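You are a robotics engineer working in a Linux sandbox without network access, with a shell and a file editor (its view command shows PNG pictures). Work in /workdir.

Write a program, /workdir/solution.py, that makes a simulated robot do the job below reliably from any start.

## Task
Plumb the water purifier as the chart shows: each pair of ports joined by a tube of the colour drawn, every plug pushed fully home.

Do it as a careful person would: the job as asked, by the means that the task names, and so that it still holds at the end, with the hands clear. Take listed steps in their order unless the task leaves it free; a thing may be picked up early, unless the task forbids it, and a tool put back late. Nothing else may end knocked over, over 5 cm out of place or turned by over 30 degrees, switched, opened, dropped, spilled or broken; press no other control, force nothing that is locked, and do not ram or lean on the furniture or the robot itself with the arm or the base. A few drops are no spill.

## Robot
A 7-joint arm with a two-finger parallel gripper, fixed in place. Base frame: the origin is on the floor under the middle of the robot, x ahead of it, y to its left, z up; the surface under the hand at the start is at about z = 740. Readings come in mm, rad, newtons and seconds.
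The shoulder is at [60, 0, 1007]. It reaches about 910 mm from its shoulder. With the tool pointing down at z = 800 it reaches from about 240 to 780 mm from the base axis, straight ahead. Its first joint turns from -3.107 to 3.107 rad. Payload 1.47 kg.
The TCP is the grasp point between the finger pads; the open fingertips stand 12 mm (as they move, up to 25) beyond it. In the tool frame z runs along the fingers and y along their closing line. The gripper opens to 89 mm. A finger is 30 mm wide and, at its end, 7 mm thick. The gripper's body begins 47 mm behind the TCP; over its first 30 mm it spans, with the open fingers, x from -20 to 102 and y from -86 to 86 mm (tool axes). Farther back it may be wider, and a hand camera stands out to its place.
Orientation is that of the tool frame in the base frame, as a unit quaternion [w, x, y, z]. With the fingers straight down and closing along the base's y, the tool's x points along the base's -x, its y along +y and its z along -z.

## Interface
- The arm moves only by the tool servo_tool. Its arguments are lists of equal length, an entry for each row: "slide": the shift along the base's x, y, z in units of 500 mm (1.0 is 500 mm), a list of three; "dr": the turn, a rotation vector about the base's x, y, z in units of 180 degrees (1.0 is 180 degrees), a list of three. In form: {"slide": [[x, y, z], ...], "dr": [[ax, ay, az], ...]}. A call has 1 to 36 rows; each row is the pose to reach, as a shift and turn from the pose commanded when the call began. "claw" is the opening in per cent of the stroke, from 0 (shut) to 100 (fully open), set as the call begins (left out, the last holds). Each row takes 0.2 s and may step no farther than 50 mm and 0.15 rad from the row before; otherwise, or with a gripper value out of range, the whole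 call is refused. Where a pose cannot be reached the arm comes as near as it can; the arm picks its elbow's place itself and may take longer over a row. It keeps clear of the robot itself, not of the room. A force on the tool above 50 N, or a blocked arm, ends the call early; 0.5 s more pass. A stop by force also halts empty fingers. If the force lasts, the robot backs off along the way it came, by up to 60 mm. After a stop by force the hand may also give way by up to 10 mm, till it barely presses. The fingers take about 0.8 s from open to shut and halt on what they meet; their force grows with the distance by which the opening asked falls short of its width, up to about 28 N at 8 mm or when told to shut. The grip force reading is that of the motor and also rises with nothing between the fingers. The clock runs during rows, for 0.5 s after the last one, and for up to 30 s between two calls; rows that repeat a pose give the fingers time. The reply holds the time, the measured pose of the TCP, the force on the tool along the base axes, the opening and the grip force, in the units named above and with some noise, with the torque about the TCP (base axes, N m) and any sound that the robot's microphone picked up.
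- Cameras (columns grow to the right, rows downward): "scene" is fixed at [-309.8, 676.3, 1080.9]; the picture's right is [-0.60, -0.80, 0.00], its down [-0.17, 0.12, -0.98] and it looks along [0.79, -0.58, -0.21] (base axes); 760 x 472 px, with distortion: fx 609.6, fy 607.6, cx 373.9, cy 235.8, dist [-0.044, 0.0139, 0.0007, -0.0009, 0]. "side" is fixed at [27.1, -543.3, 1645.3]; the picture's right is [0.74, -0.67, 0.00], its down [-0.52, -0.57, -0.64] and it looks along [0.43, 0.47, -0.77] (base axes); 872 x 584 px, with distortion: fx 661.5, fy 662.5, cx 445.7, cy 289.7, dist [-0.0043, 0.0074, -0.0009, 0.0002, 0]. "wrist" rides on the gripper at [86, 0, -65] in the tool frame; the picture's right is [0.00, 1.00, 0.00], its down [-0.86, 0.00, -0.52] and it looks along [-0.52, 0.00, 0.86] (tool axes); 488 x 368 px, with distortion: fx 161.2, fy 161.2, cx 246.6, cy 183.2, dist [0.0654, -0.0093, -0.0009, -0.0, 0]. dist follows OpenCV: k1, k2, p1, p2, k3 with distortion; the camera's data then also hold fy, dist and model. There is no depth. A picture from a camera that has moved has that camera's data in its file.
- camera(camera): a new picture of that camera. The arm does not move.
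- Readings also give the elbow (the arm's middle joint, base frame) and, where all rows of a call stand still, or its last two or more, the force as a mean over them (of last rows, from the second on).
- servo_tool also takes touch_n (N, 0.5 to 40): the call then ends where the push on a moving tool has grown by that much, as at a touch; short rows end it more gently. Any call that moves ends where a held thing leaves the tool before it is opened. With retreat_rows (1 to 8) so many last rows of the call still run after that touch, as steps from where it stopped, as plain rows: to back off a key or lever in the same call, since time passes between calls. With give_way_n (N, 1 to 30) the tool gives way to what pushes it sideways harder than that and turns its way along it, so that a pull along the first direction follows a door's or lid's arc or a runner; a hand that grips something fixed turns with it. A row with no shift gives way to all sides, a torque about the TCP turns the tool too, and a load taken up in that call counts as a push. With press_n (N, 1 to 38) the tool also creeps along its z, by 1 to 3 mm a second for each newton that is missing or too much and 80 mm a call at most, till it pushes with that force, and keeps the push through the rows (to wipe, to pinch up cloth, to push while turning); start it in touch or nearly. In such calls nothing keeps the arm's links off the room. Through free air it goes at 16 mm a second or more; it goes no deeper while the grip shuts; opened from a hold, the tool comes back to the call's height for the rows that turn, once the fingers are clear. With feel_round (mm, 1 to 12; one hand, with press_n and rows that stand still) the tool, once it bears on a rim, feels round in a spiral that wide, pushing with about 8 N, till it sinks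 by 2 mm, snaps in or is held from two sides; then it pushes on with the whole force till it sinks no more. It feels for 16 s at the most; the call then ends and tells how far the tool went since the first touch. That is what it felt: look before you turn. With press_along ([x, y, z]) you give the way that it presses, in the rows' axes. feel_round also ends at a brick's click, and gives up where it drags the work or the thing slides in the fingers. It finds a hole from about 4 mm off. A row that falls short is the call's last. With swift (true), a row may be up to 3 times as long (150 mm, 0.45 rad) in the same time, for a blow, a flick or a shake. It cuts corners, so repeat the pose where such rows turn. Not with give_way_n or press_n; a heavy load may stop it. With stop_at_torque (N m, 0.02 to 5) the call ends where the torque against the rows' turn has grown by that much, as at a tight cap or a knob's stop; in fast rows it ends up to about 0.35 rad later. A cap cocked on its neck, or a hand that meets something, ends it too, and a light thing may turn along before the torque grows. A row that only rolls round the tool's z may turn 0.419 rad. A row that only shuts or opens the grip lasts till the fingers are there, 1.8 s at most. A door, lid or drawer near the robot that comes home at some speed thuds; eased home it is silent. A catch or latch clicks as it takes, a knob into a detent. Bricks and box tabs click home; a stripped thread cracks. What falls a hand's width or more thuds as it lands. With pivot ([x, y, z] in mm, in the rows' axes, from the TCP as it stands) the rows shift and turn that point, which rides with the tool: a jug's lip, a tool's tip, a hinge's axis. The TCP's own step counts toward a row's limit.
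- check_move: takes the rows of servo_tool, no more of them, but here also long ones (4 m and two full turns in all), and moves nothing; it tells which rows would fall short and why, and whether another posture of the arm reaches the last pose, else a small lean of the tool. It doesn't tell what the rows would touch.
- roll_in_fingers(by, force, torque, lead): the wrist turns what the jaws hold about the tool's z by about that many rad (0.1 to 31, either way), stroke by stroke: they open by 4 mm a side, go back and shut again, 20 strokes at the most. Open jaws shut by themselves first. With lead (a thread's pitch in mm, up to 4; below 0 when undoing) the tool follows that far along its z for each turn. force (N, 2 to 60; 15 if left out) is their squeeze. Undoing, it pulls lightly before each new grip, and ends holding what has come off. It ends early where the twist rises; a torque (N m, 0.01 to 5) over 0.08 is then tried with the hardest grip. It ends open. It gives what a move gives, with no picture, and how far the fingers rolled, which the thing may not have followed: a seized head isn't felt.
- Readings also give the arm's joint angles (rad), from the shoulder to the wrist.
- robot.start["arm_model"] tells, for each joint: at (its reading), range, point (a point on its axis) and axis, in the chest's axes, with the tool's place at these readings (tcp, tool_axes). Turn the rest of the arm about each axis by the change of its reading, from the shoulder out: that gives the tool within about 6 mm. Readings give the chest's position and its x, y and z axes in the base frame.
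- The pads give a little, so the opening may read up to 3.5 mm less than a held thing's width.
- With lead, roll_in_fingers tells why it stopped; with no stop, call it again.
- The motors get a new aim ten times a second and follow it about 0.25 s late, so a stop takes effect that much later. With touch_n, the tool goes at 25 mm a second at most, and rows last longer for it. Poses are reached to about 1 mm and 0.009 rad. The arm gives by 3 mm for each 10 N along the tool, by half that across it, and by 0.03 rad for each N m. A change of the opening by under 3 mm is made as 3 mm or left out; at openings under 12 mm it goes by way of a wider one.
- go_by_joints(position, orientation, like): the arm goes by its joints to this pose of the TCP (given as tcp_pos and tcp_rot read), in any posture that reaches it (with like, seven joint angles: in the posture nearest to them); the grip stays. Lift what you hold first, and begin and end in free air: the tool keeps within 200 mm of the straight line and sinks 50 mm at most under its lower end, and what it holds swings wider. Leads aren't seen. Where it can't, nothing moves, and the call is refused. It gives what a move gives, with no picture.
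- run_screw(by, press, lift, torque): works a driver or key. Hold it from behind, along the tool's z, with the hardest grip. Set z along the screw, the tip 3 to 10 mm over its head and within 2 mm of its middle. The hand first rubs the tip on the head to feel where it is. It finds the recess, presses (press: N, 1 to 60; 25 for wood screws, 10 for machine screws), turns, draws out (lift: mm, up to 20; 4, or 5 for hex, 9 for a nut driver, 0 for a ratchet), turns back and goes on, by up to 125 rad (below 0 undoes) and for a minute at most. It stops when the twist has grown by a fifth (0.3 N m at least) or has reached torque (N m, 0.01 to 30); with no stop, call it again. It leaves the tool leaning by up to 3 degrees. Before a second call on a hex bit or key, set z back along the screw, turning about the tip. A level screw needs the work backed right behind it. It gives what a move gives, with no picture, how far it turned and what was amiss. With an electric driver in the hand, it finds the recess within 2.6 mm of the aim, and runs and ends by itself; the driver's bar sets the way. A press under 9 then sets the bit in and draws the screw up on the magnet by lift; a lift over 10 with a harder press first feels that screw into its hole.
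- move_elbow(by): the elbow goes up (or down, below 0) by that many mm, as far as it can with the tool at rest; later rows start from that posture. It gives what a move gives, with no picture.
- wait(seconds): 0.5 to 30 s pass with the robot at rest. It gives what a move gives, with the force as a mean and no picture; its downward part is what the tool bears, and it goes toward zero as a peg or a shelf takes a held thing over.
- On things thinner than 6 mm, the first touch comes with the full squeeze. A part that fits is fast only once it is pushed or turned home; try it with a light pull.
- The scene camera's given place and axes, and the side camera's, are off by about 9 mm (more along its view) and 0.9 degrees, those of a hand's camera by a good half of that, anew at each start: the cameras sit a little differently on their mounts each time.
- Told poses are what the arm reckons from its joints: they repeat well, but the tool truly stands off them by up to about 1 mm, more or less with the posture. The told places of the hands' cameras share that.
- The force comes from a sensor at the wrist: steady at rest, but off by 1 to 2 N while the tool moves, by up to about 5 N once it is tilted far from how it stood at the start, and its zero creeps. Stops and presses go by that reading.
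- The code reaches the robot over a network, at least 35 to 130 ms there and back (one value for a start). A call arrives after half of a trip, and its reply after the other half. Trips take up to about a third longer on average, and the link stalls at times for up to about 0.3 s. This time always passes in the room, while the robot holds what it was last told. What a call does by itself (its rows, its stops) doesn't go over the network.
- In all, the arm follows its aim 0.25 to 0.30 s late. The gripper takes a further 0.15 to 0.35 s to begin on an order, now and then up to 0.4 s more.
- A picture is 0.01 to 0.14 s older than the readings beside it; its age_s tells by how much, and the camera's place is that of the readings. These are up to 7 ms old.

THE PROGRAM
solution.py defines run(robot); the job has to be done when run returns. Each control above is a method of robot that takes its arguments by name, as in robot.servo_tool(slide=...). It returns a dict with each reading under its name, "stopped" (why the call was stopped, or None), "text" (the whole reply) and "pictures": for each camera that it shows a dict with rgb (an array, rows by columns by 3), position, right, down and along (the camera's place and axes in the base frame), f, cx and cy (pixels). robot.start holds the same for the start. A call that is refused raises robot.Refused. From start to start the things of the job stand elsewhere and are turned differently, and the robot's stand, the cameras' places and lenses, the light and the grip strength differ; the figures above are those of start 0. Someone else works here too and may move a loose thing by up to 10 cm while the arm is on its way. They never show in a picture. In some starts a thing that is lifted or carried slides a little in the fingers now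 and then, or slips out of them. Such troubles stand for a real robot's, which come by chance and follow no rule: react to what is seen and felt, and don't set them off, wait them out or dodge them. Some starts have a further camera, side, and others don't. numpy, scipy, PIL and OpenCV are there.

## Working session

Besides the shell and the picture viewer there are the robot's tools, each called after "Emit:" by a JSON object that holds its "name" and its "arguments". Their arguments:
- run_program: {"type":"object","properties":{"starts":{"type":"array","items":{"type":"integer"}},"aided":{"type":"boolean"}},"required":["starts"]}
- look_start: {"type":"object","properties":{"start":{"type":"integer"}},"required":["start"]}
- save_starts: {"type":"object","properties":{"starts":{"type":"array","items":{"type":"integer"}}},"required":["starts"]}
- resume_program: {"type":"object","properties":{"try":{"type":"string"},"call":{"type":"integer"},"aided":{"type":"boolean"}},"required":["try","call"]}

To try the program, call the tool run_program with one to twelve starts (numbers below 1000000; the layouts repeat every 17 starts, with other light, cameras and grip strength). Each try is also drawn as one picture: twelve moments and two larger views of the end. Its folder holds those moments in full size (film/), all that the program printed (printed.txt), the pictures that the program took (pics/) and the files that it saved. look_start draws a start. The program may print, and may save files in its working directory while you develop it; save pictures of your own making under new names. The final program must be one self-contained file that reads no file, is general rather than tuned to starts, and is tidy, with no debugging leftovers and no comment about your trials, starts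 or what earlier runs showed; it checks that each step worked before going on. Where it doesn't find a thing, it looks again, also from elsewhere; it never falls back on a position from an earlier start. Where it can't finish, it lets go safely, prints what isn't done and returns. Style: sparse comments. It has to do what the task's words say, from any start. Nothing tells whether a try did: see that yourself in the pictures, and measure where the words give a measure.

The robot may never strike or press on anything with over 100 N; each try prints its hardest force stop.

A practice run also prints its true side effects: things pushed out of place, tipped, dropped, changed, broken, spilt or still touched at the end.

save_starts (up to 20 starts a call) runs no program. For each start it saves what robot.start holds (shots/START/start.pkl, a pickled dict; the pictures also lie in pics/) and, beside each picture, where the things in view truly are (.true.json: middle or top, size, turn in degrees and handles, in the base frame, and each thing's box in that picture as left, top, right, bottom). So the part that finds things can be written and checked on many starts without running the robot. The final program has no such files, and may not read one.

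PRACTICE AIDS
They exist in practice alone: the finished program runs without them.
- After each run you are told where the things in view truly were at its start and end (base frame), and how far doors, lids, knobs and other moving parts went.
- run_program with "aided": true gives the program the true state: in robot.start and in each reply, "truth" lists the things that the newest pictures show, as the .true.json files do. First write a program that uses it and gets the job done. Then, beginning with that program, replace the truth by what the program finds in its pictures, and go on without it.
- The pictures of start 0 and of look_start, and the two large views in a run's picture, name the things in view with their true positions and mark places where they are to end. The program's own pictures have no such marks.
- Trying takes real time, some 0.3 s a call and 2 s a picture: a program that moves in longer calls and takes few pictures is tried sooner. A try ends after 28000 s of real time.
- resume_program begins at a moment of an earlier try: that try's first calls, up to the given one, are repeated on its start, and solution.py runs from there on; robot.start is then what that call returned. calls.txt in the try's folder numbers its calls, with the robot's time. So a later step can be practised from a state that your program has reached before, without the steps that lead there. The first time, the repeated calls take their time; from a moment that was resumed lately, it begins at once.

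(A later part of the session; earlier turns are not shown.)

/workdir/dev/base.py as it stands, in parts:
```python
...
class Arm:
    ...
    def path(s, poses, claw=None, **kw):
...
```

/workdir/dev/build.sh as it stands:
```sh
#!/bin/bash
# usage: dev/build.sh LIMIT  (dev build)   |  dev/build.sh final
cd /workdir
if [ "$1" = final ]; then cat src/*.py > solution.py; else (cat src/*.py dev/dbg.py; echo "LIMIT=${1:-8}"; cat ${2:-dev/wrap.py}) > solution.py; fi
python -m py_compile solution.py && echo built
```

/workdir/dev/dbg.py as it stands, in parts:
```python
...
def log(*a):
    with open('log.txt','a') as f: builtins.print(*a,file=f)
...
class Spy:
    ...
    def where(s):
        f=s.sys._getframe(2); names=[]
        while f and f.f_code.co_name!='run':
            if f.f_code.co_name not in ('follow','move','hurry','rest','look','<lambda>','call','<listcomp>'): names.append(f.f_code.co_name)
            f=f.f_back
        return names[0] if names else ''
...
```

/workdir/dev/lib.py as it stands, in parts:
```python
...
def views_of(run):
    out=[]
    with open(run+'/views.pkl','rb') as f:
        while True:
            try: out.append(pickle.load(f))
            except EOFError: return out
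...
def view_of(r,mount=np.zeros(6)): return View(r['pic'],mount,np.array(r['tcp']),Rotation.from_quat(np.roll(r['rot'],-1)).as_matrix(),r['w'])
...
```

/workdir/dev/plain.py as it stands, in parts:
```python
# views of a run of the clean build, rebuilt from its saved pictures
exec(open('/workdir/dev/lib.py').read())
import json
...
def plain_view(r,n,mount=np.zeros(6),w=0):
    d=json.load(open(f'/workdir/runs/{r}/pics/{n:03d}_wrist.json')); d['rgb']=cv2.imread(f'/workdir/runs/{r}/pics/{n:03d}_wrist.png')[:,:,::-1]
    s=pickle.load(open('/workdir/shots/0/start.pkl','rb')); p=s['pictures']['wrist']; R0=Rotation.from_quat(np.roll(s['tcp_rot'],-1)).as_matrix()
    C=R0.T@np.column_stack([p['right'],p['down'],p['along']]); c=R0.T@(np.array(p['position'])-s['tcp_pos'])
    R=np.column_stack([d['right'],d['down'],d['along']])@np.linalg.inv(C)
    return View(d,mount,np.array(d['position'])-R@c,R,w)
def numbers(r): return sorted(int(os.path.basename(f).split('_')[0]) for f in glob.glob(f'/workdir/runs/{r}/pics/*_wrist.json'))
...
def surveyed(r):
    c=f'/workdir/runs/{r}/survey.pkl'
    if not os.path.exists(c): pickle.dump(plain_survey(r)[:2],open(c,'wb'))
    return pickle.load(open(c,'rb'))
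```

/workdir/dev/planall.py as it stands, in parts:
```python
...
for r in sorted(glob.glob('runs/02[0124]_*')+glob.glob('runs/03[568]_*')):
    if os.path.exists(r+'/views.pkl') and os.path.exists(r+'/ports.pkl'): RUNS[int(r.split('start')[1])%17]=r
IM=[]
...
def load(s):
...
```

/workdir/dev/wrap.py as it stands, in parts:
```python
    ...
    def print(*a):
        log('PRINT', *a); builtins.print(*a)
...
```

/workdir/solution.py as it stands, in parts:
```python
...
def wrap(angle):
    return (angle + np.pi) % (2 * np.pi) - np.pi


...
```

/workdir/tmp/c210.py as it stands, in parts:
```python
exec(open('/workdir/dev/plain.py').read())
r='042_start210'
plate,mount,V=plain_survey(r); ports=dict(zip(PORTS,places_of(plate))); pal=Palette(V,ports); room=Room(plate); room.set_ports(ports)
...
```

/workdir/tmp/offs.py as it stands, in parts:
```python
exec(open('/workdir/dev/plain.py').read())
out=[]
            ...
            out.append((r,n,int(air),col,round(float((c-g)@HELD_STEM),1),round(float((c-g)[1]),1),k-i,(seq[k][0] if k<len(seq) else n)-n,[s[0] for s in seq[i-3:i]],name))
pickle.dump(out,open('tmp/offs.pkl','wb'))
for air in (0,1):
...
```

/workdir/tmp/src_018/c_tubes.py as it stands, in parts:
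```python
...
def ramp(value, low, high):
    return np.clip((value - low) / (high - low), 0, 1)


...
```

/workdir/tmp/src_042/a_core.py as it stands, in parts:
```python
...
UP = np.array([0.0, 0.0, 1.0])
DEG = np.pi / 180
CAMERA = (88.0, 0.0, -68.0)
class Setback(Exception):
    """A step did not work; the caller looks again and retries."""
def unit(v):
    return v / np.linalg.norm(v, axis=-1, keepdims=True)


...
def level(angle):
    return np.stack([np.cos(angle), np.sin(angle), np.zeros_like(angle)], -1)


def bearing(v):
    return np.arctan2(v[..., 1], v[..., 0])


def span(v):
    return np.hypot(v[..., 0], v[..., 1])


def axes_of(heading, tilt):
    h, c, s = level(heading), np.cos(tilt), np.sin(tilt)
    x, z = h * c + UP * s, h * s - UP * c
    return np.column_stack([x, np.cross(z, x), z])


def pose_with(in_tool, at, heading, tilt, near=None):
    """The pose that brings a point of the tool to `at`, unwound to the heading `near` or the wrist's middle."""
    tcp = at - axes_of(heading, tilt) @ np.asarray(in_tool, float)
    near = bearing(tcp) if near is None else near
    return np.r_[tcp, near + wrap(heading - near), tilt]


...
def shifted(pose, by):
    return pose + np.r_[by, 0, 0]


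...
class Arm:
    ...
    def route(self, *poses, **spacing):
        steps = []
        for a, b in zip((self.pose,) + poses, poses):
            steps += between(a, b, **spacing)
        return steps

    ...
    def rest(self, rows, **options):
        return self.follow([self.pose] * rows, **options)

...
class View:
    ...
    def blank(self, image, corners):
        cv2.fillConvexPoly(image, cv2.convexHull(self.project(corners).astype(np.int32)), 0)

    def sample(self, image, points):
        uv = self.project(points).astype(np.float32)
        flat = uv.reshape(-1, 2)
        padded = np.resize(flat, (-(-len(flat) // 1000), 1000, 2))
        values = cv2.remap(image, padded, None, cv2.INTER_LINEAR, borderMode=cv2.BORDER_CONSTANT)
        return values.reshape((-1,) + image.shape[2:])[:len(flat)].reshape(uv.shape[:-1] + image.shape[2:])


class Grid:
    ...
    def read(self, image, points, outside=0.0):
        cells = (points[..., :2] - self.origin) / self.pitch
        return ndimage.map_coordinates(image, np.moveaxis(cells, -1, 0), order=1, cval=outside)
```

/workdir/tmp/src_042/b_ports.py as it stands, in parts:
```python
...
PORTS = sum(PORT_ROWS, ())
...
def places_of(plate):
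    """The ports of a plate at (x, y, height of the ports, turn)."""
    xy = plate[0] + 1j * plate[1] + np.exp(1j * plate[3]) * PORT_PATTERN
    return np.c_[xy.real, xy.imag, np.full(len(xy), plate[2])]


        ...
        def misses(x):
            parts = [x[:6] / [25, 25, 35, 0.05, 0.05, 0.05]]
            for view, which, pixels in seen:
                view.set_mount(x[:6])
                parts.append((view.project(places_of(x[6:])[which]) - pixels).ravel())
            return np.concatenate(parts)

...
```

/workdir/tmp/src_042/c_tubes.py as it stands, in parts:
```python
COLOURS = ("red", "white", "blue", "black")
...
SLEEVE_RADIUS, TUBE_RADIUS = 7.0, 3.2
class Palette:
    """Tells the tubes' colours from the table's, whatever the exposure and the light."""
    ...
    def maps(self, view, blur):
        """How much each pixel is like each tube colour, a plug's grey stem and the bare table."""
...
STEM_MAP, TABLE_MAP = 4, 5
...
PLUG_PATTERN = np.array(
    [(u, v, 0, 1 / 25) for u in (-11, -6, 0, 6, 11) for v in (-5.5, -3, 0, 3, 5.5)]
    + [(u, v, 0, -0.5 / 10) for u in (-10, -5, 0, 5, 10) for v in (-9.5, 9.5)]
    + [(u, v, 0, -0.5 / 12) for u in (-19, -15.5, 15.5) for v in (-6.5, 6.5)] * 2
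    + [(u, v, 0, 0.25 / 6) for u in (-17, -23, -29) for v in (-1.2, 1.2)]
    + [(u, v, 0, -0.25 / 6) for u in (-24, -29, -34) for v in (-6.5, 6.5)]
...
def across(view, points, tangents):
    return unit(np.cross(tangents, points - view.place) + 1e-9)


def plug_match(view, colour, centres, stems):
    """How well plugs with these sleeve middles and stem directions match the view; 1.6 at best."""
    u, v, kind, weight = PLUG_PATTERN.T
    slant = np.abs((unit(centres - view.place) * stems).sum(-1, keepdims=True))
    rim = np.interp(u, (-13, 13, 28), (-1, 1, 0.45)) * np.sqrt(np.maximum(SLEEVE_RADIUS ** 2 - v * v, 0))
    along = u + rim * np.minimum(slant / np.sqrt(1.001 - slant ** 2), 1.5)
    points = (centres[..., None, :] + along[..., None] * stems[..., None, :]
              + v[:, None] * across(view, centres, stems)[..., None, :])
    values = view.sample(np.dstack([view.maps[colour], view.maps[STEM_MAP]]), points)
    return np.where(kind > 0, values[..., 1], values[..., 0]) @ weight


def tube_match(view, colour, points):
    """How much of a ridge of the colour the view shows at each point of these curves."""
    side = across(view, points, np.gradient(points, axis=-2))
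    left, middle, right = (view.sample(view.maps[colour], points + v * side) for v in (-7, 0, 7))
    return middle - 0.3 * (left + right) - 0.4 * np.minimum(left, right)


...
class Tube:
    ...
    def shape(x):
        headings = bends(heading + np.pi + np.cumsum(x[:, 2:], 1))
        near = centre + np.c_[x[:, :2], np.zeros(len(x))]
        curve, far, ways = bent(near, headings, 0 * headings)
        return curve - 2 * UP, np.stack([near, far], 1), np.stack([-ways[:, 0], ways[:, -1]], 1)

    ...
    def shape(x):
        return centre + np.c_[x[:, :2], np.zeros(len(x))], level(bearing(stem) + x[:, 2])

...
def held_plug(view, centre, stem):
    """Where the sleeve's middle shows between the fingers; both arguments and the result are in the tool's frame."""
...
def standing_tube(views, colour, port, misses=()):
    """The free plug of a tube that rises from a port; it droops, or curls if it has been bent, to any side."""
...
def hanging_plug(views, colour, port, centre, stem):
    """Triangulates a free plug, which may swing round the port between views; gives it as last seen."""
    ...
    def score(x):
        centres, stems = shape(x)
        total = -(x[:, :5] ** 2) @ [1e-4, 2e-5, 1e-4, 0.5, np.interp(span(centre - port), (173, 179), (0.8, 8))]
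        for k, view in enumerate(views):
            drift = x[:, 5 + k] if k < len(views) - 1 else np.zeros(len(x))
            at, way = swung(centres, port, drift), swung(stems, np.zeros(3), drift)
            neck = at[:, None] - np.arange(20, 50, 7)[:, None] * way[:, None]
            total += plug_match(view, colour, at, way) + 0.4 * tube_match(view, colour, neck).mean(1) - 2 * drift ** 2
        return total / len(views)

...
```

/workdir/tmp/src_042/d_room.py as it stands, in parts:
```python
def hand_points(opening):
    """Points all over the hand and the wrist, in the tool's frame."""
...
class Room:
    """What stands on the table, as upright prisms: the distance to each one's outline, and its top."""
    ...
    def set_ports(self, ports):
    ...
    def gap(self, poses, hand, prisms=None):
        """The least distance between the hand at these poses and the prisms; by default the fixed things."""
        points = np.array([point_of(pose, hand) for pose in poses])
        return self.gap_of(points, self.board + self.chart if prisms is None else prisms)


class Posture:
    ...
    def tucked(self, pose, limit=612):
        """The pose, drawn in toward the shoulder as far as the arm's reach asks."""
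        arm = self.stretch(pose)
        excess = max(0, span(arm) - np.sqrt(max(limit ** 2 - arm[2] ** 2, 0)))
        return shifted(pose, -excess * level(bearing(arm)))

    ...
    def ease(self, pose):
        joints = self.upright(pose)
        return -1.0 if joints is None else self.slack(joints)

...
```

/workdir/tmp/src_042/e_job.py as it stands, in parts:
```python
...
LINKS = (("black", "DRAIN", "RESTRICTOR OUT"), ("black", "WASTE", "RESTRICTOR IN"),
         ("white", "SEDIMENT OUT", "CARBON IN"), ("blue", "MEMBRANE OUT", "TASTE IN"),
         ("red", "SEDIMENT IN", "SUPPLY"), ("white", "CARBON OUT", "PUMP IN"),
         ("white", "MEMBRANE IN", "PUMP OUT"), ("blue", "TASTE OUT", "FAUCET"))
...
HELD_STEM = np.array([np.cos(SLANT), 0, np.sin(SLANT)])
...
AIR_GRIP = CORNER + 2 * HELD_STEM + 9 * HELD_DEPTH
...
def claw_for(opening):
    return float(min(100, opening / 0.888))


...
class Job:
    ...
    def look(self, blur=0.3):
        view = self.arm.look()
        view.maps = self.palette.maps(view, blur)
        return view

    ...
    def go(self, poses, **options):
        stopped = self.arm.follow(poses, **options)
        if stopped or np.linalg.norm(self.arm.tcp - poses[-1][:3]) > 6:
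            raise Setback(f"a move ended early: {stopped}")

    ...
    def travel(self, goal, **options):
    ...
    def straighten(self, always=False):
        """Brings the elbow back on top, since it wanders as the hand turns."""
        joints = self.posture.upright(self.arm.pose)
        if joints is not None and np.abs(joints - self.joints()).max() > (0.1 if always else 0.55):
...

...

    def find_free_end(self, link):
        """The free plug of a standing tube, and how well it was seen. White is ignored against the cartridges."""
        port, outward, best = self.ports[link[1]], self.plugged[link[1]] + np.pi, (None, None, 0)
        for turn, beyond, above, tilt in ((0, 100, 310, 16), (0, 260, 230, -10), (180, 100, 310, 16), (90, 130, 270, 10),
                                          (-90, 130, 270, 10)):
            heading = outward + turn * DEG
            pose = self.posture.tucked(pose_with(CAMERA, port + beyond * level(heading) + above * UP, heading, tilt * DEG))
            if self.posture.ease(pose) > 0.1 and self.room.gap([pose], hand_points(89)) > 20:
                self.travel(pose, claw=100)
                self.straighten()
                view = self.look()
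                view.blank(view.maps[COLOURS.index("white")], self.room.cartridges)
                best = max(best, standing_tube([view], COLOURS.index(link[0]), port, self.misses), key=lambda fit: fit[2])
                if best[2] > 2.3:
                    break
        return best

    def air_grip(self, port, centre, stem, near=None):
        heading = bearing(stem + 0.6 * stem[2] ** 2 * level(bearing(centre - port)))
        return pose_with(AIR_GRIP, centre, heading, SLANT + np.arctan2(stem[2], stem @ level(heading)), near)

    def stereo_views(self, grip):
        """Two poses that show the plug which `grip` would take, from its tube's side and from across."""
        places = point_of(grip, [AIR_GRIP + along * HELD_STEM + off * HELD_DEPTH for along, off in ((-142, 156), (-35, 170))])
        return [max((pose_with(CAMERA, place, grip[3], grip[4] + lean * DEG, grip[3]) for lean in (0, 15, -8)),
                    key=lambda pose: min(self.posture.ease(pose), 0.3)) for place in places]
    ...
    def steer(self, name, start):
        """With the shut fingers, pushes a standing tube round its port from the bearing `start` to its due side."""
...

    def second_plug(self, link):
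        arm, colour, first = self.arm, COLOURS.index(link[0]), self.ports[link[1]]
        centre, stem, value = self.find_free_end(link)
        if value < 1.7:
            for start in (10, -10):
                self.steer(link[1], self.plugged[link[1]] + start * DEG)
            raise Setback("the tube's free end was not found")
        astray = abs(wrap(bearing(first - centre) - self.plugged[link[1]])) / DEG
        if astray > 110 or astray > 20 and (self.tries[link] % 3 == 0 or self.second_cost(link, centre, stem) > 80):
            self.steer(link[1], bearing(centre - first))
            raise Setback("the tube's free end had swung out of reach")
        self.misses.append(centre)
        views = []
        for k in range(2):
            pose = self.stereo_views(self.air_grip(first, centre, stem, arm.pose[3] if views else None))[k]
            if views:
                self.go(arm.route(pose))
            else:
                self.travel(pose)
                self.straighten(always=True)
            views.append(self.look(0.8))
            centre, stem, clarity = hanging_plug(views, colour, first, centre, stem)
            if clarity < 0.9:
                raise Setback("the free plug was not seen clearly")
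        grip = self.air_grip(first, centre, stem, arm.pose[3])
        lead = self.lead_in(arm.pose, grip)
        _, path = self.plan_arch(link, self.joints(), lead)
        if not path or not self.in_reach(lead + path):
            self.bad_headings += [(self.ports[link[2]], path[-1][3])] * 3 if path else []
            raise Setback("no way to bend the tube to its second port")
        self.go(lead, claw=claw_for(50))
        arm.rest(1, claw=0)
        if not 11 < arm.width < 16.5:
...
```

View /workdir/tmp/o.png

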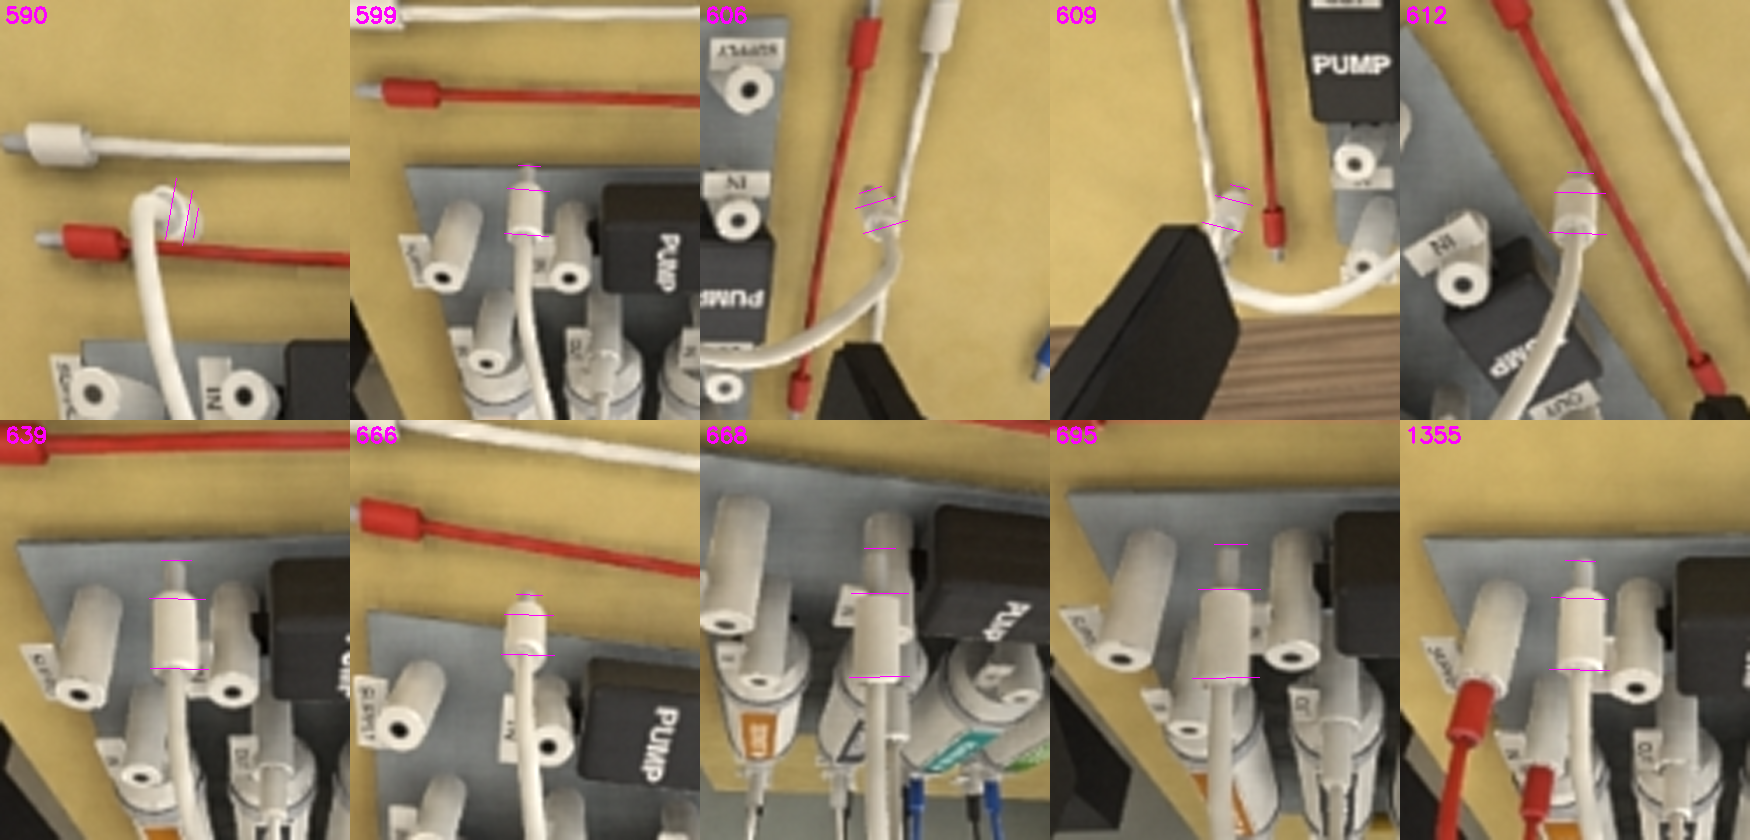

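```bash
cd /workdir && cat > tmp/hp0.py <<'E'
# cache of second-plug sightings from the clean runs
exec(open('/workdir/dev/plain.py').read())
O=pickle.load(open('tmp/offs.pkl','rb')); out=[]; last=None
for r,n,air,col,along,side,k,calls,prev,name in O:
    if not air: continue
    if r!=last:
        plate,mount=surveyed(r); ports=dict(zip(PORTS,places_of(plate))); V=[plain_view(r,m,mount,89) for m in numbers(r)[1:10]]; pal=Palette(V,ports); room=Room(plate); room.set_ports(ports); last=r
    link=[l for l in LINKS if name in l][0]; port=ports[link[1] if link[2]==name else link[2]]; c=COLOURS.index(col)
    v=plain_view(r,prev[0],mount,89); v.maps=pal.maps(v,.3); v.blank(v.maps[1],room.cartridges)
    ce,s,val=standing_tube([v],c,port)
    out.append(dict(r=r,n=n,c=c,along=along,prev=prev,port=port,ce=ce,s=s,val=val,white=pal.white,table=pal.table,k=k,calls=calls))
pickle.dump(out,open('tmp/hp.pkl','wb')); print(len(out),np.percentile([o['val'] for o in out],[0,1,5,25,50]))
print(np.percentile([span(o['ce']-o['port']) for o in out],[0,1,5,50,95,100]),np.percentile([np.degrees(np.arcsin(-o['s'][2])) for o in out],[0,1,5,50,95,99,100]))
E
time python tmp/hp0.py; cat dev/wrap.py; cat dev/wrap_fault.py
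```

```text
288 [2.31 2.39 2.56 2.75 3.02]
[163.17 173.41 177.05 183.21 184.98 187.  ] [16.06 17.94 18.87 20.87 22.98 26.11 46.29]

def run(robot):
    import traceback
    global print
    robot = Spy(robot)
    def print(*a):
        log('PRINT', *a); builtins.print(*a)
    t0 = time.process_time()
    try:
        job = Job(robot)
        pickle.dump((job.ports, job.arm.mount), open('ports.pkl', 'wb'))
        def logged(name, tell):
            f = getattr(job, name)
            def g(*a, **k):
                log(tell(*a), 'cpu', round(time.process_time() - t0)); return f(*a, **k)
            setattr(job, name, g)
        logged('first_plug', lambda p: f'PLUMB {p.link} cost {p.cost:.0f} at {np.round(p.centre)} grip {p.grip[3]/DEG:.0f} heading {p.heading/DEG:.0f}')
        logged('second_plug', lambda l: f'SECOND {l}')
        logged('push_again', lambda n: f'AGAIN {n}')
        logged('steer', lambda n, b: f'STEER {n} {b/DEG:.0f}')
        logged('lay_out', lambda t, o: f'LAYOUT {COLOURS[t.colour]} {np.round(t.plugs[:, :2]).tolist()}')
        logged('draw_clear', lambda t, c: 'LAYOUT draw_clear')
        logged('choose', lambda T, patient=0: 'CHOOSE ' + ' '.join(f'{COLOURS[t.colour]}({t.covered:.1f})' for t in T))
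        steps = job.steps
        job.steps = lambda: [] if len(job.home) >= 2 * LIMIT or robot.last['t'] > 2200 else steps()
        job.work()
    except Exception:
        print(traceback.format_exc())
    log('END cpu', round(time.process_time() - t0), 't', robot.last['t'])

def run(robot):
    import traceback
    global print
    robot = Spy(robot)
    def print(*a):
        log('PRINT', *a); builtins.print(*a)
    t0 = time.process_time()
    try:
        job = Job(robot)
        pickle.dump((job.ports, job.arm.mount), open('ports.pkl', 'wb'))
        def logged(name, tell):
            f = getattr(job, name)
            def g(*a):
                log(tell(*a), 'cpu', round(time.process_time() - t0)); return f(*a)
            setattr(job, name, g)
        logged('first_plug', lambda p: f'PLUMB {p.link} cost {p.cost:.0f} at {np.round(p.centre)} grip {p.grip[3]/DEG:.0f} heading {p.heading/DEG:.0f}')
        logged('second_plug', lambda l: f'SECOND {l}')
        logged('push_again', lambda n: f'AGAIN {n}')
        logged('steer', lambda n, b: f'STEER {n} {b/DEG:.0f}')
        logged('lay_out', lambda t, o: f'LAYOUT {COLOURS[t.colour]} {np.round(t.plugs[:, :2]).tolist()}')
        logged('choose', lambda T: 'CHOOSE ' + ' '.join(f'{COLOURS[t.colour]}({t.covered:.1f})' for t in T))
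        import random
        rnd = random.Random(int(np.asarray(robot.start['pictures']['wrist']['rgb']).sum()))
        kinds = rnd.sample(['above', 'mid', 'carry', 'inward', 'seat1', 'seat2'], 4) + [None] * 4
        rnd.shuffle(kinds)
        if 'FAULTS' in globals(): kinds = FAULTS(rnd)
        fault = {frozenset(l[1:]): k for l, k in zip(LINKS, kinds)}
        log('FAULTS', kinds)
        def take(name, kind):
            for k in fault:
                if name in k and fault[k] == kind:
                    fault[k] = None; log('FAULT', kind, name); return True
        seat, go, second, first, cur = job.seat, job.go, job.second_plug, job.first_plug, {}
        def drop():
            job.arm.rest(3, claw=claw_for(35)); job.arm.rest(1, claw=0); raise Setback('injected drop')
        def my_seat(name, grip):
            if take(name, 'seat1' if grip is TABLE_GRIP else 'seat2'): raise Setback('injected seat failure')
            if take(name, 'above' if grip is AIR_GRIP else 'board'): drop()
            return seat(name, grip)
        def my_go(poses, **o):
            caller = robot.sys._getframe(1).f_code.co_name
            if not o and len(poses) > 10 and job.arm.width > 11 and job.arm.width < 17:
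                if caller == 'first_plug' and take(cur['n'], 'carry'):
                    go(poses[:int(len(poses) * rnd.uniform(.3, .55))]); drop()
                if caller == 'second_plug' and take(cur['n'], 'mid'):
                    go(poses[:int(len(poses) * rnd.uniform(.3, .7))]); drop()
            return go(poses, **o)
        def my_first(p):
            cur['n'] = p.link[1]; first(p)
            if take(p.link[1], 'inward'):
                h = job.plugged[p.link[1]]; job.plugged[p.link[1]] = h + np.pi + rnd.choice([-1, 1]) * rnd.uniform(.1, 1.2)
                try: job.steer(p.link[1], h + np.pi)
                finally: job.plugged[p.link[1]] = h
        def my_second(l):
            cur['n'] = l[1]; second(l)
        job.seat, job.go, job.first_plug, job.second_plug = my_seat, my_go, my_first, my_second
        steps = job.steps
        job.steps = lambda: [] if len(job.home) >= 2 * LIMIT or robot.last['t'] > 1900 else steps()
        job.work()
    except Exception:
        print(traceback.format_exc())
    log('END cpu', round(time.process_time() - t0), 't', robot.last['t'])
real	1m30.929s
user	1m30.614s
sys	0m0.308s
```

```bash
cd /workdir && cat > tmp/hp1.py <<'E'
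exec(open('/workdir/dev/plain.py').read())
H=[o for o in pickle.load(open('tmp/hp.pkl','rb')) if str(o['c']) in sys.argv[1]]
base=plug_match
def shoulder(view,centres,stems,d=1.6,top=0.25):
    # contrast between the sleeve's end and the stem
    u,v=np.array([(13+k*d,v) for k in (-1,1) for v in (-1.5,0,1.5)]).T
    slant=np.abs((unit(centres-view.place)*stems).sum(-1,keepdims=True))
    along=u+np.sqrt(49-v*v)*np.minimum(slant/np.sqrt(1.001-slant**2),1.5)
    P=centres[...,None,:]+along[...,None]*stems[...,None,:]+v[:,None]*across(view,centres,stems)[...,None,:]
    t=np.log(view.sample(view.rgb,P)+12)
    return np.minimum(np.linalg.norm(t[...,:3,:].mean(-2)-t[...,3:,:].mean(-2),axis=-1)/top,1)
res={}
for o in H:
    plate,mount=surveyed(o['r']); pal=Palette.__new__(Palette); pal.white,pal.table=o['white'],o['table']
    vs=[plain_view(o['r'],n,mount,89) for n in o['prev'][1:]]
    for v in vs: v.maps=pal.maps(v,.8)
    row=[]
    for w,top in ((0,1),(.3,.5),(.5,.6)):
        plug_match=(lambda view,c,ce,s: base(view,c,ce,s)+w*shoulder(view,ce,s,top=top)) if w else base
        ce,s=o['ce'],o['s']
        for k in (1,2): ce,s,cl=hanging_plug(vs[:k],o['c'],o['port'],ce,s)
        if not w: c0,s0=ce,s
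        row.append((o['along']-(ce-c0)@s0,span(ce-o['port']),(ce-o['port'])[2],cl))
    res[o['r'],o['n']]=row
pickle.dump(res,open(f'tmp/hp_{sys.argv[1]}.pkl','wb'))
R=np.array(list(res.values())); runs=np.array([k[0] for k in res])
for i in range(R.shape[1]):
    a=R[:,i,0].copy()
    for r in set(runs): a[runs==r]-=np.median(R[runs==r,0,0])
    print(i,'resid sd %.2f'%a.std(),np.percentile(a,[0,2,50,98,100]),'span',np.percentile(R[:,i,1],[0,2,50,98,100]),'dz',np.percentile(R[:,i,2],[0,2,50,98,100]),'clar',np.percentile(R[:,i,3],[0,50]))
if ('042_start210',520) in res: print(np.array(res['042_start210',520]))
E
export OMP_NUM_THREADS=1; (time python tmp/hp1.py 1 > tmp/a.txt) 2>&1 | grep real & python tmp/hp1.py 023 > tmp/b.txt; wait; cat tmp/a.txt tmp/b.txt
```

```text
real	1m0.910s
0 resid sd 1.42 [-4.5  -3.    0.    3.43  5.  ] span [142.68 173.48 181.7  183.07 183.53] dz [48.88 66.22 71.94 81.58 86.88] clar [1.15 1.73]
1 resid sd 1.33 [-3.47 -2.31  0.33  3.27  5.03] span [143.33 173.39 181.55 182.9  183.3 ] dz [48.34 67.86 72.24 80.77 87.01] clar [1.38 1.98]
2 resid sd 1.35 [-3.12 -2.25  0.49  3.5   5.21] span [143.45 173.32 181.42 182.92 183.57] dz [48.54 67.93 72.28 81.47 87.04] clar [1.48 2.11]
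[[ -5.   183.53  64.78   1.59]
 [ -0.29 180.98  71.02   1.86]
 [ -0.18 180.97  71.28   1.97]]
0 resid sd 1.29 [-3.5 -2.5  0.   3.   4. ] span [173.27 177.38 181.6  183.11 183.34] dz [66.64 67.9  72.06 78.   81.58] clar [1.18 1.72]
1 resid sd 1.29 [-3.53 -2.54 -0.02  2.95  4.05] span [173.33 177.41 181.61 183.1  183.46] dz [66.51 67.86 72.02 77.94 81.59] clar [1.48 2.02]
2 resid sd 1.29 [-3.54 -2.52 -0.02  2.9   3.93] span [173.31 177.39 181.59 183.11 183.49] dz [66.72 67.87 72.02 77.96 81.78] clar [1.68 2.22]
```

```bash
cd /workdir && cat > tmp/joint.py <<'E'
exec(open('/workdir/dev/lib.py').read())
for r in sorted(sum((glob.glob('runs/%s_*'%b) for b in sys.argv[1:]),[])):
    if not os.path.exists(r+'/views.pkl') or not os.path.exists(r+'/ports.pkl'): continue
    L=views_of(r); ports,mount=pickle.load(open(r+'/ports.pkl','rb'))[:2]; S=[view_of(l,mount) for l in L if l['tag']=='survey']
    if not S: continue
    pal=Palette(S,ports); P=np.array([ports[n] for n in PORTS]); room=Room(np.r_[P.mean(0),0]); room.set_ports(ports)
    groups=[list(g) for k,g in itertools.groupby(L,key=lambda l:l['tag']) if k=='find_free_end']
    seen=0
    for g in groups:
        if len(g)<2 or seen>2: continue
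        seen+=1; g=g[:5]; vs=[view_of(l,mount) for l in g]
        h=bearing(vs[0].tool[:,1])+np.pi/2; at=vs[0].place-100*level(h); name=min(ports,key=lambda n:span(ports[n]-at)); port=ports[name]
        c=COLOURS.index([l[0] for l in LINKS if name in l][0])
        for v in vs: v.maps=pal.maps(v,.3); v.blank(v.maps[1],room.cartridges)
        ce,s,val=standing_tube(vs,c,port); singles=[standing_tube([v],c,port) for v in vs]; best=max(singles,key=lambda f:f[2])
        T=[np.array(t['centre']) for t in g[-1]['truth'] or [] if 'plug' in t['name'] and COLOURS[c] in t['name']]
        T=[t for t in T if t[2]>760 and min(np.linalg.norm(P-t,axis=1))>12 and span(t-port)<220]
        e=lambda ce,s: min([round(float(np.linalg.norm(t-ce-7.5*s)),1) for t in T],default='-')
        print(r[5:],g[0]['n'],name,COLOURS[c],len(g),'joint %.2f'%val,np.round(ce-port),'dip %.0f'%np.degrees(np.arcsin(-s[2])),'err',e(ce,s),'| single',[round(float(f[2]),1) for f in singles],'err',e(*best[:2]),'apart %.0f'%np.linalg.norm(best[0]-ce),flush=True)
E
export OMP_NUM_THREADS=1; python tmp/joint.py 018 019 021 022 024 > tmp/a.txt 2>&1 & python tmp/joint.py 035 036 037 038 041 > tmp/b.txt 2>&1; wait; cat tmp/a.txt tmp/b.txt | cut -c1-170
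```

```text
019_start37 402 MEMBRANE IN white 3 joint 2.21 [ -8. 174.  64.] dip 33 err 13.2 | single [2.8, 1.9, 2.8] err 3.5 apart 9
022_start64 215 DRAIN black 5 joint 2.17 [ 19. 182.  42.] dip 28 err - | single [2.6, 2.6, 2.3, 2.1, 2.7] err - apart 12
022_start64 238 DRAIN black 5 joint 2.15 [ 19. 183.  42.] dip 28 err - | single [2.6, 2.6, 2.3, 2.1, 2.7] err - apart 26
022_start64 261 DRAIN black 5 joint 2.20 [ 19. 184.  41.] dip 29 err - | single [2.6, 2.6, 2.3, 2.0, 2.7] err - apart 11
024_start68 118 SEDIMENT OUT white 3 joint 0.79 [146. -93.  81.] dip 22 err 24.3 | single [1.5, 1.7, 2.6] err 78.2 apart 89
024_start68 130 SEDIMENT OUT white 5 joint 1.39 [ 141. -112.   69.] dip 22 err 146.8 | single [2.2, 1.6, 2.6, 3.2, 2.7] err 147.3 apart 3
024_start69 335 TASTE OUT blue 3 joint 1.64 [  3. 158.   2.] dip 64 err 351.9 | single [2.1, 2.2, 2.6] err 379.7 apart 61
024_start69 367 TASTE OUT blue 5 joint 0.75 [ 22. 161.  65.] dip 41 err 361.8 | single [1.7, 2.3, 2.2, 1.0, 1.2] err 395.9 apart 44
024_start69 386 TASTE OUT blue 5 joint 0.75 [ 22. 162.  65.] dip 40 err 362.4 | single [1.6, 2.3, 2.2, 1.0, 1.2] err 395.8 apart 43
024_start71 523 MEMBRANE IN white 4 joint 1.31 [-18. 151.  62.] dip 45 err 10.9 | single [2.2, 1.6, 2.2, 2.6] err 87.6 apart 91
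024_start71 538 MEMBRANE IN white 5 joint 1.29 [-14. 147.  60.] dip 56 err 3.5 | single [2.2, 1.6, 2.1, 2.6, 1.6] err 86.8 apart 86
024_start76 65 DRAIN black 3 joint 1.17 [ 26. 169.  43.] dip 40 err - | single [1.7, 1.8, 2.3] err - apart 294
024_start76 78 DRAIN black 5 joint 0.99 [ 26. 178.  40.] dip 34 err - | single [1.7, 1.8, 2.3, 2.6, 1.9] err - apart 272
024_start76 293 SEDIMENT OUT white 3 joint 1.79 [  34. -165.   72.] dip 37 err 3.7 | single [2.3, 1.6, 2.7] err 28.8 apart 29
024_start81 69 WASTE black 2 joint 1.64 [-37. 170.  44.] dip 34 err - | single [2.3, 2.3] err - apart 309
024_start81 132 MEMBRANE OUT blue 2 joint 1.79 [ -20. -180.   73.] dip 21 err 2.6 | single [2.6, 3.3] err 6.6 apart 8
035_start111 599 MEMBRANE IN white 4 joint 0.70 [-144.   96.   23.] dip 54 err 12.8 | single [1.8, 1.6, 2.1, 1.4] err 38.3 apart 39
035_start111 621 MEMBRANE IN white 4 joint 0.61 [-117.  114.   33.] dip 50 err 89.6 | single [1.3, 1.8, 1.6, 1.3] err 304.0 apart 328
035_start111 642 MEMBRANE IN white 4 joint 0.63 [-112.   59.  -15.] dip 86 err 30.0 | single [1.3, 1.8, 1.5, 1.5] err 204.0 apart 290
036_start120 82 DRAIN black 2 joint 2.37 [ -74. -166.   74.] dip 18 err - | single [2.3, 2.8] err - apart 7
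041_start183 385 CARBON OUT white 4 joint 1.49 [-42. 141.  46.] dip 63 err 5.3 | single [1.8, 2.1, 2.3, 2.5] err 8.4 apart 7
```

```bash
cd /workdir && python - <<'E'
p='src/c_tubes.py'; s=open(p).read()
old=s[s.index('def plug_match('):s.index('def tube_match(')]
new='''def on_plug(view, centres, stems, u, v):
    """Points that show at these stations of plugs with these sleeve middles and stem directions."""
    slant = np.abs((unit(centres - view.place) * stems).sum(-1, keepdims=True))
    rim = np.interp(u, (-13, 13, 28), (-1, 1, 0.45)) * np.sqrt(np.maximum(SLEEVE_RADIUS ** 2 - v * v, 0))
    along = u + rim * np.minimum(slant / np.sqrt(1.001 - slant ** 2), 1.5)
    return (centres[..., None, :] + along[..., None] * stems[..., None, :]
            + v[:, None] * across(view, centres, stems)[..., None, :])


def plug_match(view, colour, centres, stems):
    """How well these plugs match the view; 1.6 at best."""
    u, v, kind, weight = PLUG_PATTERN.T
    values = view.sample(np.dstack([view.maps[colour], view.maps[STEM_MAP]]), on_plug(view, centres, stems, u, v))
    return np.where(kind > 0, values[..., 1], values[..., 0]) @ weight


def shoulder_match(view, centres, stems):
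    """How much the tone changes from sleeve to stem, which does not depend on the background."""
    sleeve, stem = (np.log(view.sample(view.rgb, on_plug(view, centres, stems, u, np.array([-1.5, 0, 1.5]))) + 12).mean(-2)
                    for u in (11.4, 14.6))
    return ramp(np.linalg.norm(sleeve - stem, axis=-1), 0, 0.5)


'''
s=s.replace(old,new)
s=s.replace('''            total += plug_match(view, colour, at, way) + 0.4 * tube_match(view, colour, neck).mean(1) - 2 * drift ** 2
''','''            total += plug_match(view, colour, at, way) + 0.3 * shoulder_match(view, at, way)
            total += 0.4 * tube_match(view, colour, neck).mean(1) - 2 * drift ** 2
''')
open(p,'w').write(s)

p='src/e_job.py'; s=open(p).read()
old=s[s.index('    def find_free_end('):s.index('    def air_grip(')]
new='''    def find_free_end(self, link):
        """The free plug of a standing tube, and whether views from all round agree on it."""
        port, colour, views, best = self.ports[link[1]], COLOURS.index(link[0]), [], (None, None, 0)
        for turn, beyond, above, tilt in ((0, 100, 310, 16), (0, 260, 230, -10), (180, 100, 310, 16), (90, 130, 270, 10),
                                          (-90, 130, 270, 10)):
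            heading = self.plugged[link[1]] + np.pi + turn * DEG
            pose = self.posture.tucked(pose_with(CAMERA, port + beyond * level(heading) + above * UP, heading, tilt * DEG))
            if self.posture.ease(pose) > 0.1 and self.room.gap([pose], hand_points(89)) > 20:
                self.travel(pose, claw=100)
                self.straighten()
                view = self.look()
                view.blank(view.maps[COLOURS.index("white")], self.room.cartridges)
                views.append(view)
                best = max(best, standing_tube([view], colour, port, self.misses), key=lambda fit: fit[2])
                if best[2] > 2.3 and self.tries[link] == 1:
                    return *best[:2], False
        if len(views) > 2 and (joint := standing_tube(views, colour, port))[2] > 1.1:
            return *joint[:2], True
        if best[2] > 1.7:
            return *best[:2], False
        for start in (10, -10):
            self.steer(link[1], self.plugged[link[1]] + start * DEG)
        raise Setback("the tube's free end was not found")

'''
s=s.replace(old,new)
s=s.replace('''        centre, stem, value = self.find_free_end(link)
        if value < 1.7:
            for start in (10, -10):
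                self.steer(link[1], self.plugged[link[1]] + start * DEG)
            raise Setback("the tube's free end was not found")
''','''        centre, stem, agreed = self.find_free_end(link)
''')
s=s.replace('''            centre, stem, clarity = hanging_plug(views, colour, first, centre, stem)
            if clarity < 0.9:
                raise Setback("the free plug was not seen clearly")
''','''            *found, clarity = hanging_plug(views, colour, first, centre, stem)
            if not agreed and clarity < 1.05:
                raise Setback("the free plug was not seen clearly")
            if not agreed or k and clarity > 1.4:
                centre, stem = found
''')
s=s.replace('''        arm.rest(1, claw=0)
        if not 11 < arm.width < 16.5:
            raise Setback(f"the fingers closed to {arm.width:.0f} mm")
        self.misses.pop()
''','''        self.close_in_air()
        self.misses.pop()
''')
s=s.replace('''    def second_plug(self, link):
''','''    def close_in_air(self):
        """Closes on a free plug, and anew if it then sits too far forward or back in the fingers."""
        arm, offset = self.arm, 0
        for attempt in range(3):
            if attempt:
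                arm.rest(1, claw=claw_for(36))
                self.go(arm.route(shifted(arm.pose, np.clip(offset, -9, 9) * axes_of(*arm.pose[3:]) @ HELD_STEM)))
            arm.rest(1, claw=0)
            if not 11 < arm.width < 16.5:
                raise Setback(f"the fingers closed to {arm.width:.0f} mm")
            offset = (held_plug(arm.look(), AIR_GRIP, HELD_STEM) - AIR_GRIP) @ HELD_STEM
            if -3.7 < offset < 5:
                return

    def second_plug(self, link):
''')
open(p,'w').write(s)
E
sed -i 's/^base=plug_match/base=plug_match/; s/for w,top in ((0,1),(.3,.5),(.5,.6)):/for w,top in ((0,1),):/' tmp/hp1.py; cat dev/dbg.py | head -70
```

```text
import builtins, pickle, time
def log(*a):
    with open('log.txt','a') as f: builtins.print(*a,file=f)
STD=['t','tcp_pos','tcp_rot','force','mean force','wrist_torque','gripper_width','finger_force','joint angles','elbow',"joints allow a turn about the tool's z of",'chest position','chest axes','stops so far']
class Spy:
    def __init__(s, robot):
        s.r=robot; s.start=robot.start; s.Refused=robot.Refused; s.n=0; s.last=robot.start; s.pics=[]
        import sys; s.sys=sys
    def where(s):
        f=s.sys._getframe(2); names=[]
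        while f and f.f_code.co_name!='run':
            if f.f_code.co_name not in ('follow','move','hurry','rest','look','<lambda>','call','<listcomp>'): names.append(f.f_code.co_name)
            f=f.f_back
        return names[0] if names else ''
    def __getattr__(s, name):
        def call(**kw):
            s.n+=1; w=s.where()
            try: o=getattr(s.r,name)(**kw)
            except s.Refused as e:
                log(s.n,w,name,'REFUSED',e); raise
            if name=='camera':
                d=dict(o['pictures'][kw['camera']]); d['rgb']=np.array(d['rgb'],np.uint8)
                rec=dict(n=s.n,tag=w,pic=d,tcp=s.last['tcp_pos'],rot=s.last['tcp_rot'],w=s.last['gripper_width'],truth=o.get('truth'),t=s.last['t'])
                with open('views.pkl','ab') as f: pickle.dump(rec,f)
                log(s.n,w,'pic')
            elif name=='check_move': log(s.n,w,'check',o['text'][:300].replace('\n',' | '))
            else:
                s.last=o
                log(s.n,w,name[:5],len(kw.get('slide',[])),{k:v for k,v in kw.items() if k not in('slide','dr','press_along','swift','position','orientation','like')} or '','t',o['t'],np.round(o['tcp_pos'],1).tolist(),'F',o['force'],'w',o['gripper_width'],'q',np.round(o['joint angles'],2).tolist(),*[l[:110] for l in o['text'].split('\n') if l.split(':')[0] not in STD])
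            return o
        return call

def _traced(f):
    def g(*a, **k):
        o = f(*a, **k); log('   ', f.__name__, *[np.round(x, 2).tolist() for x in (o if isinstance(o, tuple) else [o])]); return o
    return g
for _n in ('standing_tube', 'hanging_plug', 'held_plug', 'hole_beside', 'lying_plug'): globals()[_n] = _traced(globals()[_n])

def _told(name):
    f = getattr(Job, name)
    def g(*a, **k):
        o = f(*a, **k); log('   ', name, None if o is None else np.round(o[0] if isinstance(o, tuple) else o, 1)); return o
    setattr(Job, name, g)
for _n in ('tap', 'feel_for_mouth'): _told(_n)  # Job.tap
```

```bash
cd /workdir && python - <<'E'
s=open('dev/wrap.py').read()
inj='''        import random
        rnd = random.Random(int(np.asarray(robot.start['pictures']['wrist']['rgb']).sum()))
        others = rnd.sample([l for l in LINKS if l[0] != 'white'], 2)
        fault = {frozenset(l[1:]): rnd.choice(['drop', 'drop', 'back']) for l in LINKS if l[0] == 'white' or l in others}
        seat = job.seat
        def my_seat(name, grip):
            for k in fault:
                if name in k and fault[k] and grip is AIR_GRIP:
                    kind, fault[k] = fault[k], None; hold = rnd.choice([20, 30, 60]); log('FAULT', kind, name, hold)
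                    job.go(job.arm.route(shifted(job.arm.pose, -10 * UP)))
                    for _ in range(1 + (hold > 30)): robot.wait(seconds=min(hold, 30))
                    job.go(job.arm.route(shifted(job.arm.pose, 10 * UP)))
                    if kind == 'drop': job.arm.rest(5, claw=claw_for(26))
                    raise Setback('injected ' + kind)
            return seat(name, grip)
        job.seat = my_seat
'''
s=s.replace("        steps = job.steps\n",inj+"        steps = job.steps\n").replace("> 2200","> 2300")
open('dev/wrap_curl.py','w').write(s)
E
dev/build.sh 8 dev/wrap_curl.py; export OMP_NUM_THREADS=1; python tmp/hp1.py 1
```

```text
built
0 resid sd 1.42 [-4.5  -3.    0.    3.43  5.  ] span [143.33 173.45 181.58 182.99 183.36] dz [48.71 68.21 72.49 81.05 86.9 ] clar [1.38 1.99]
[[ -5.   181.05  71.38   1.86]]
```

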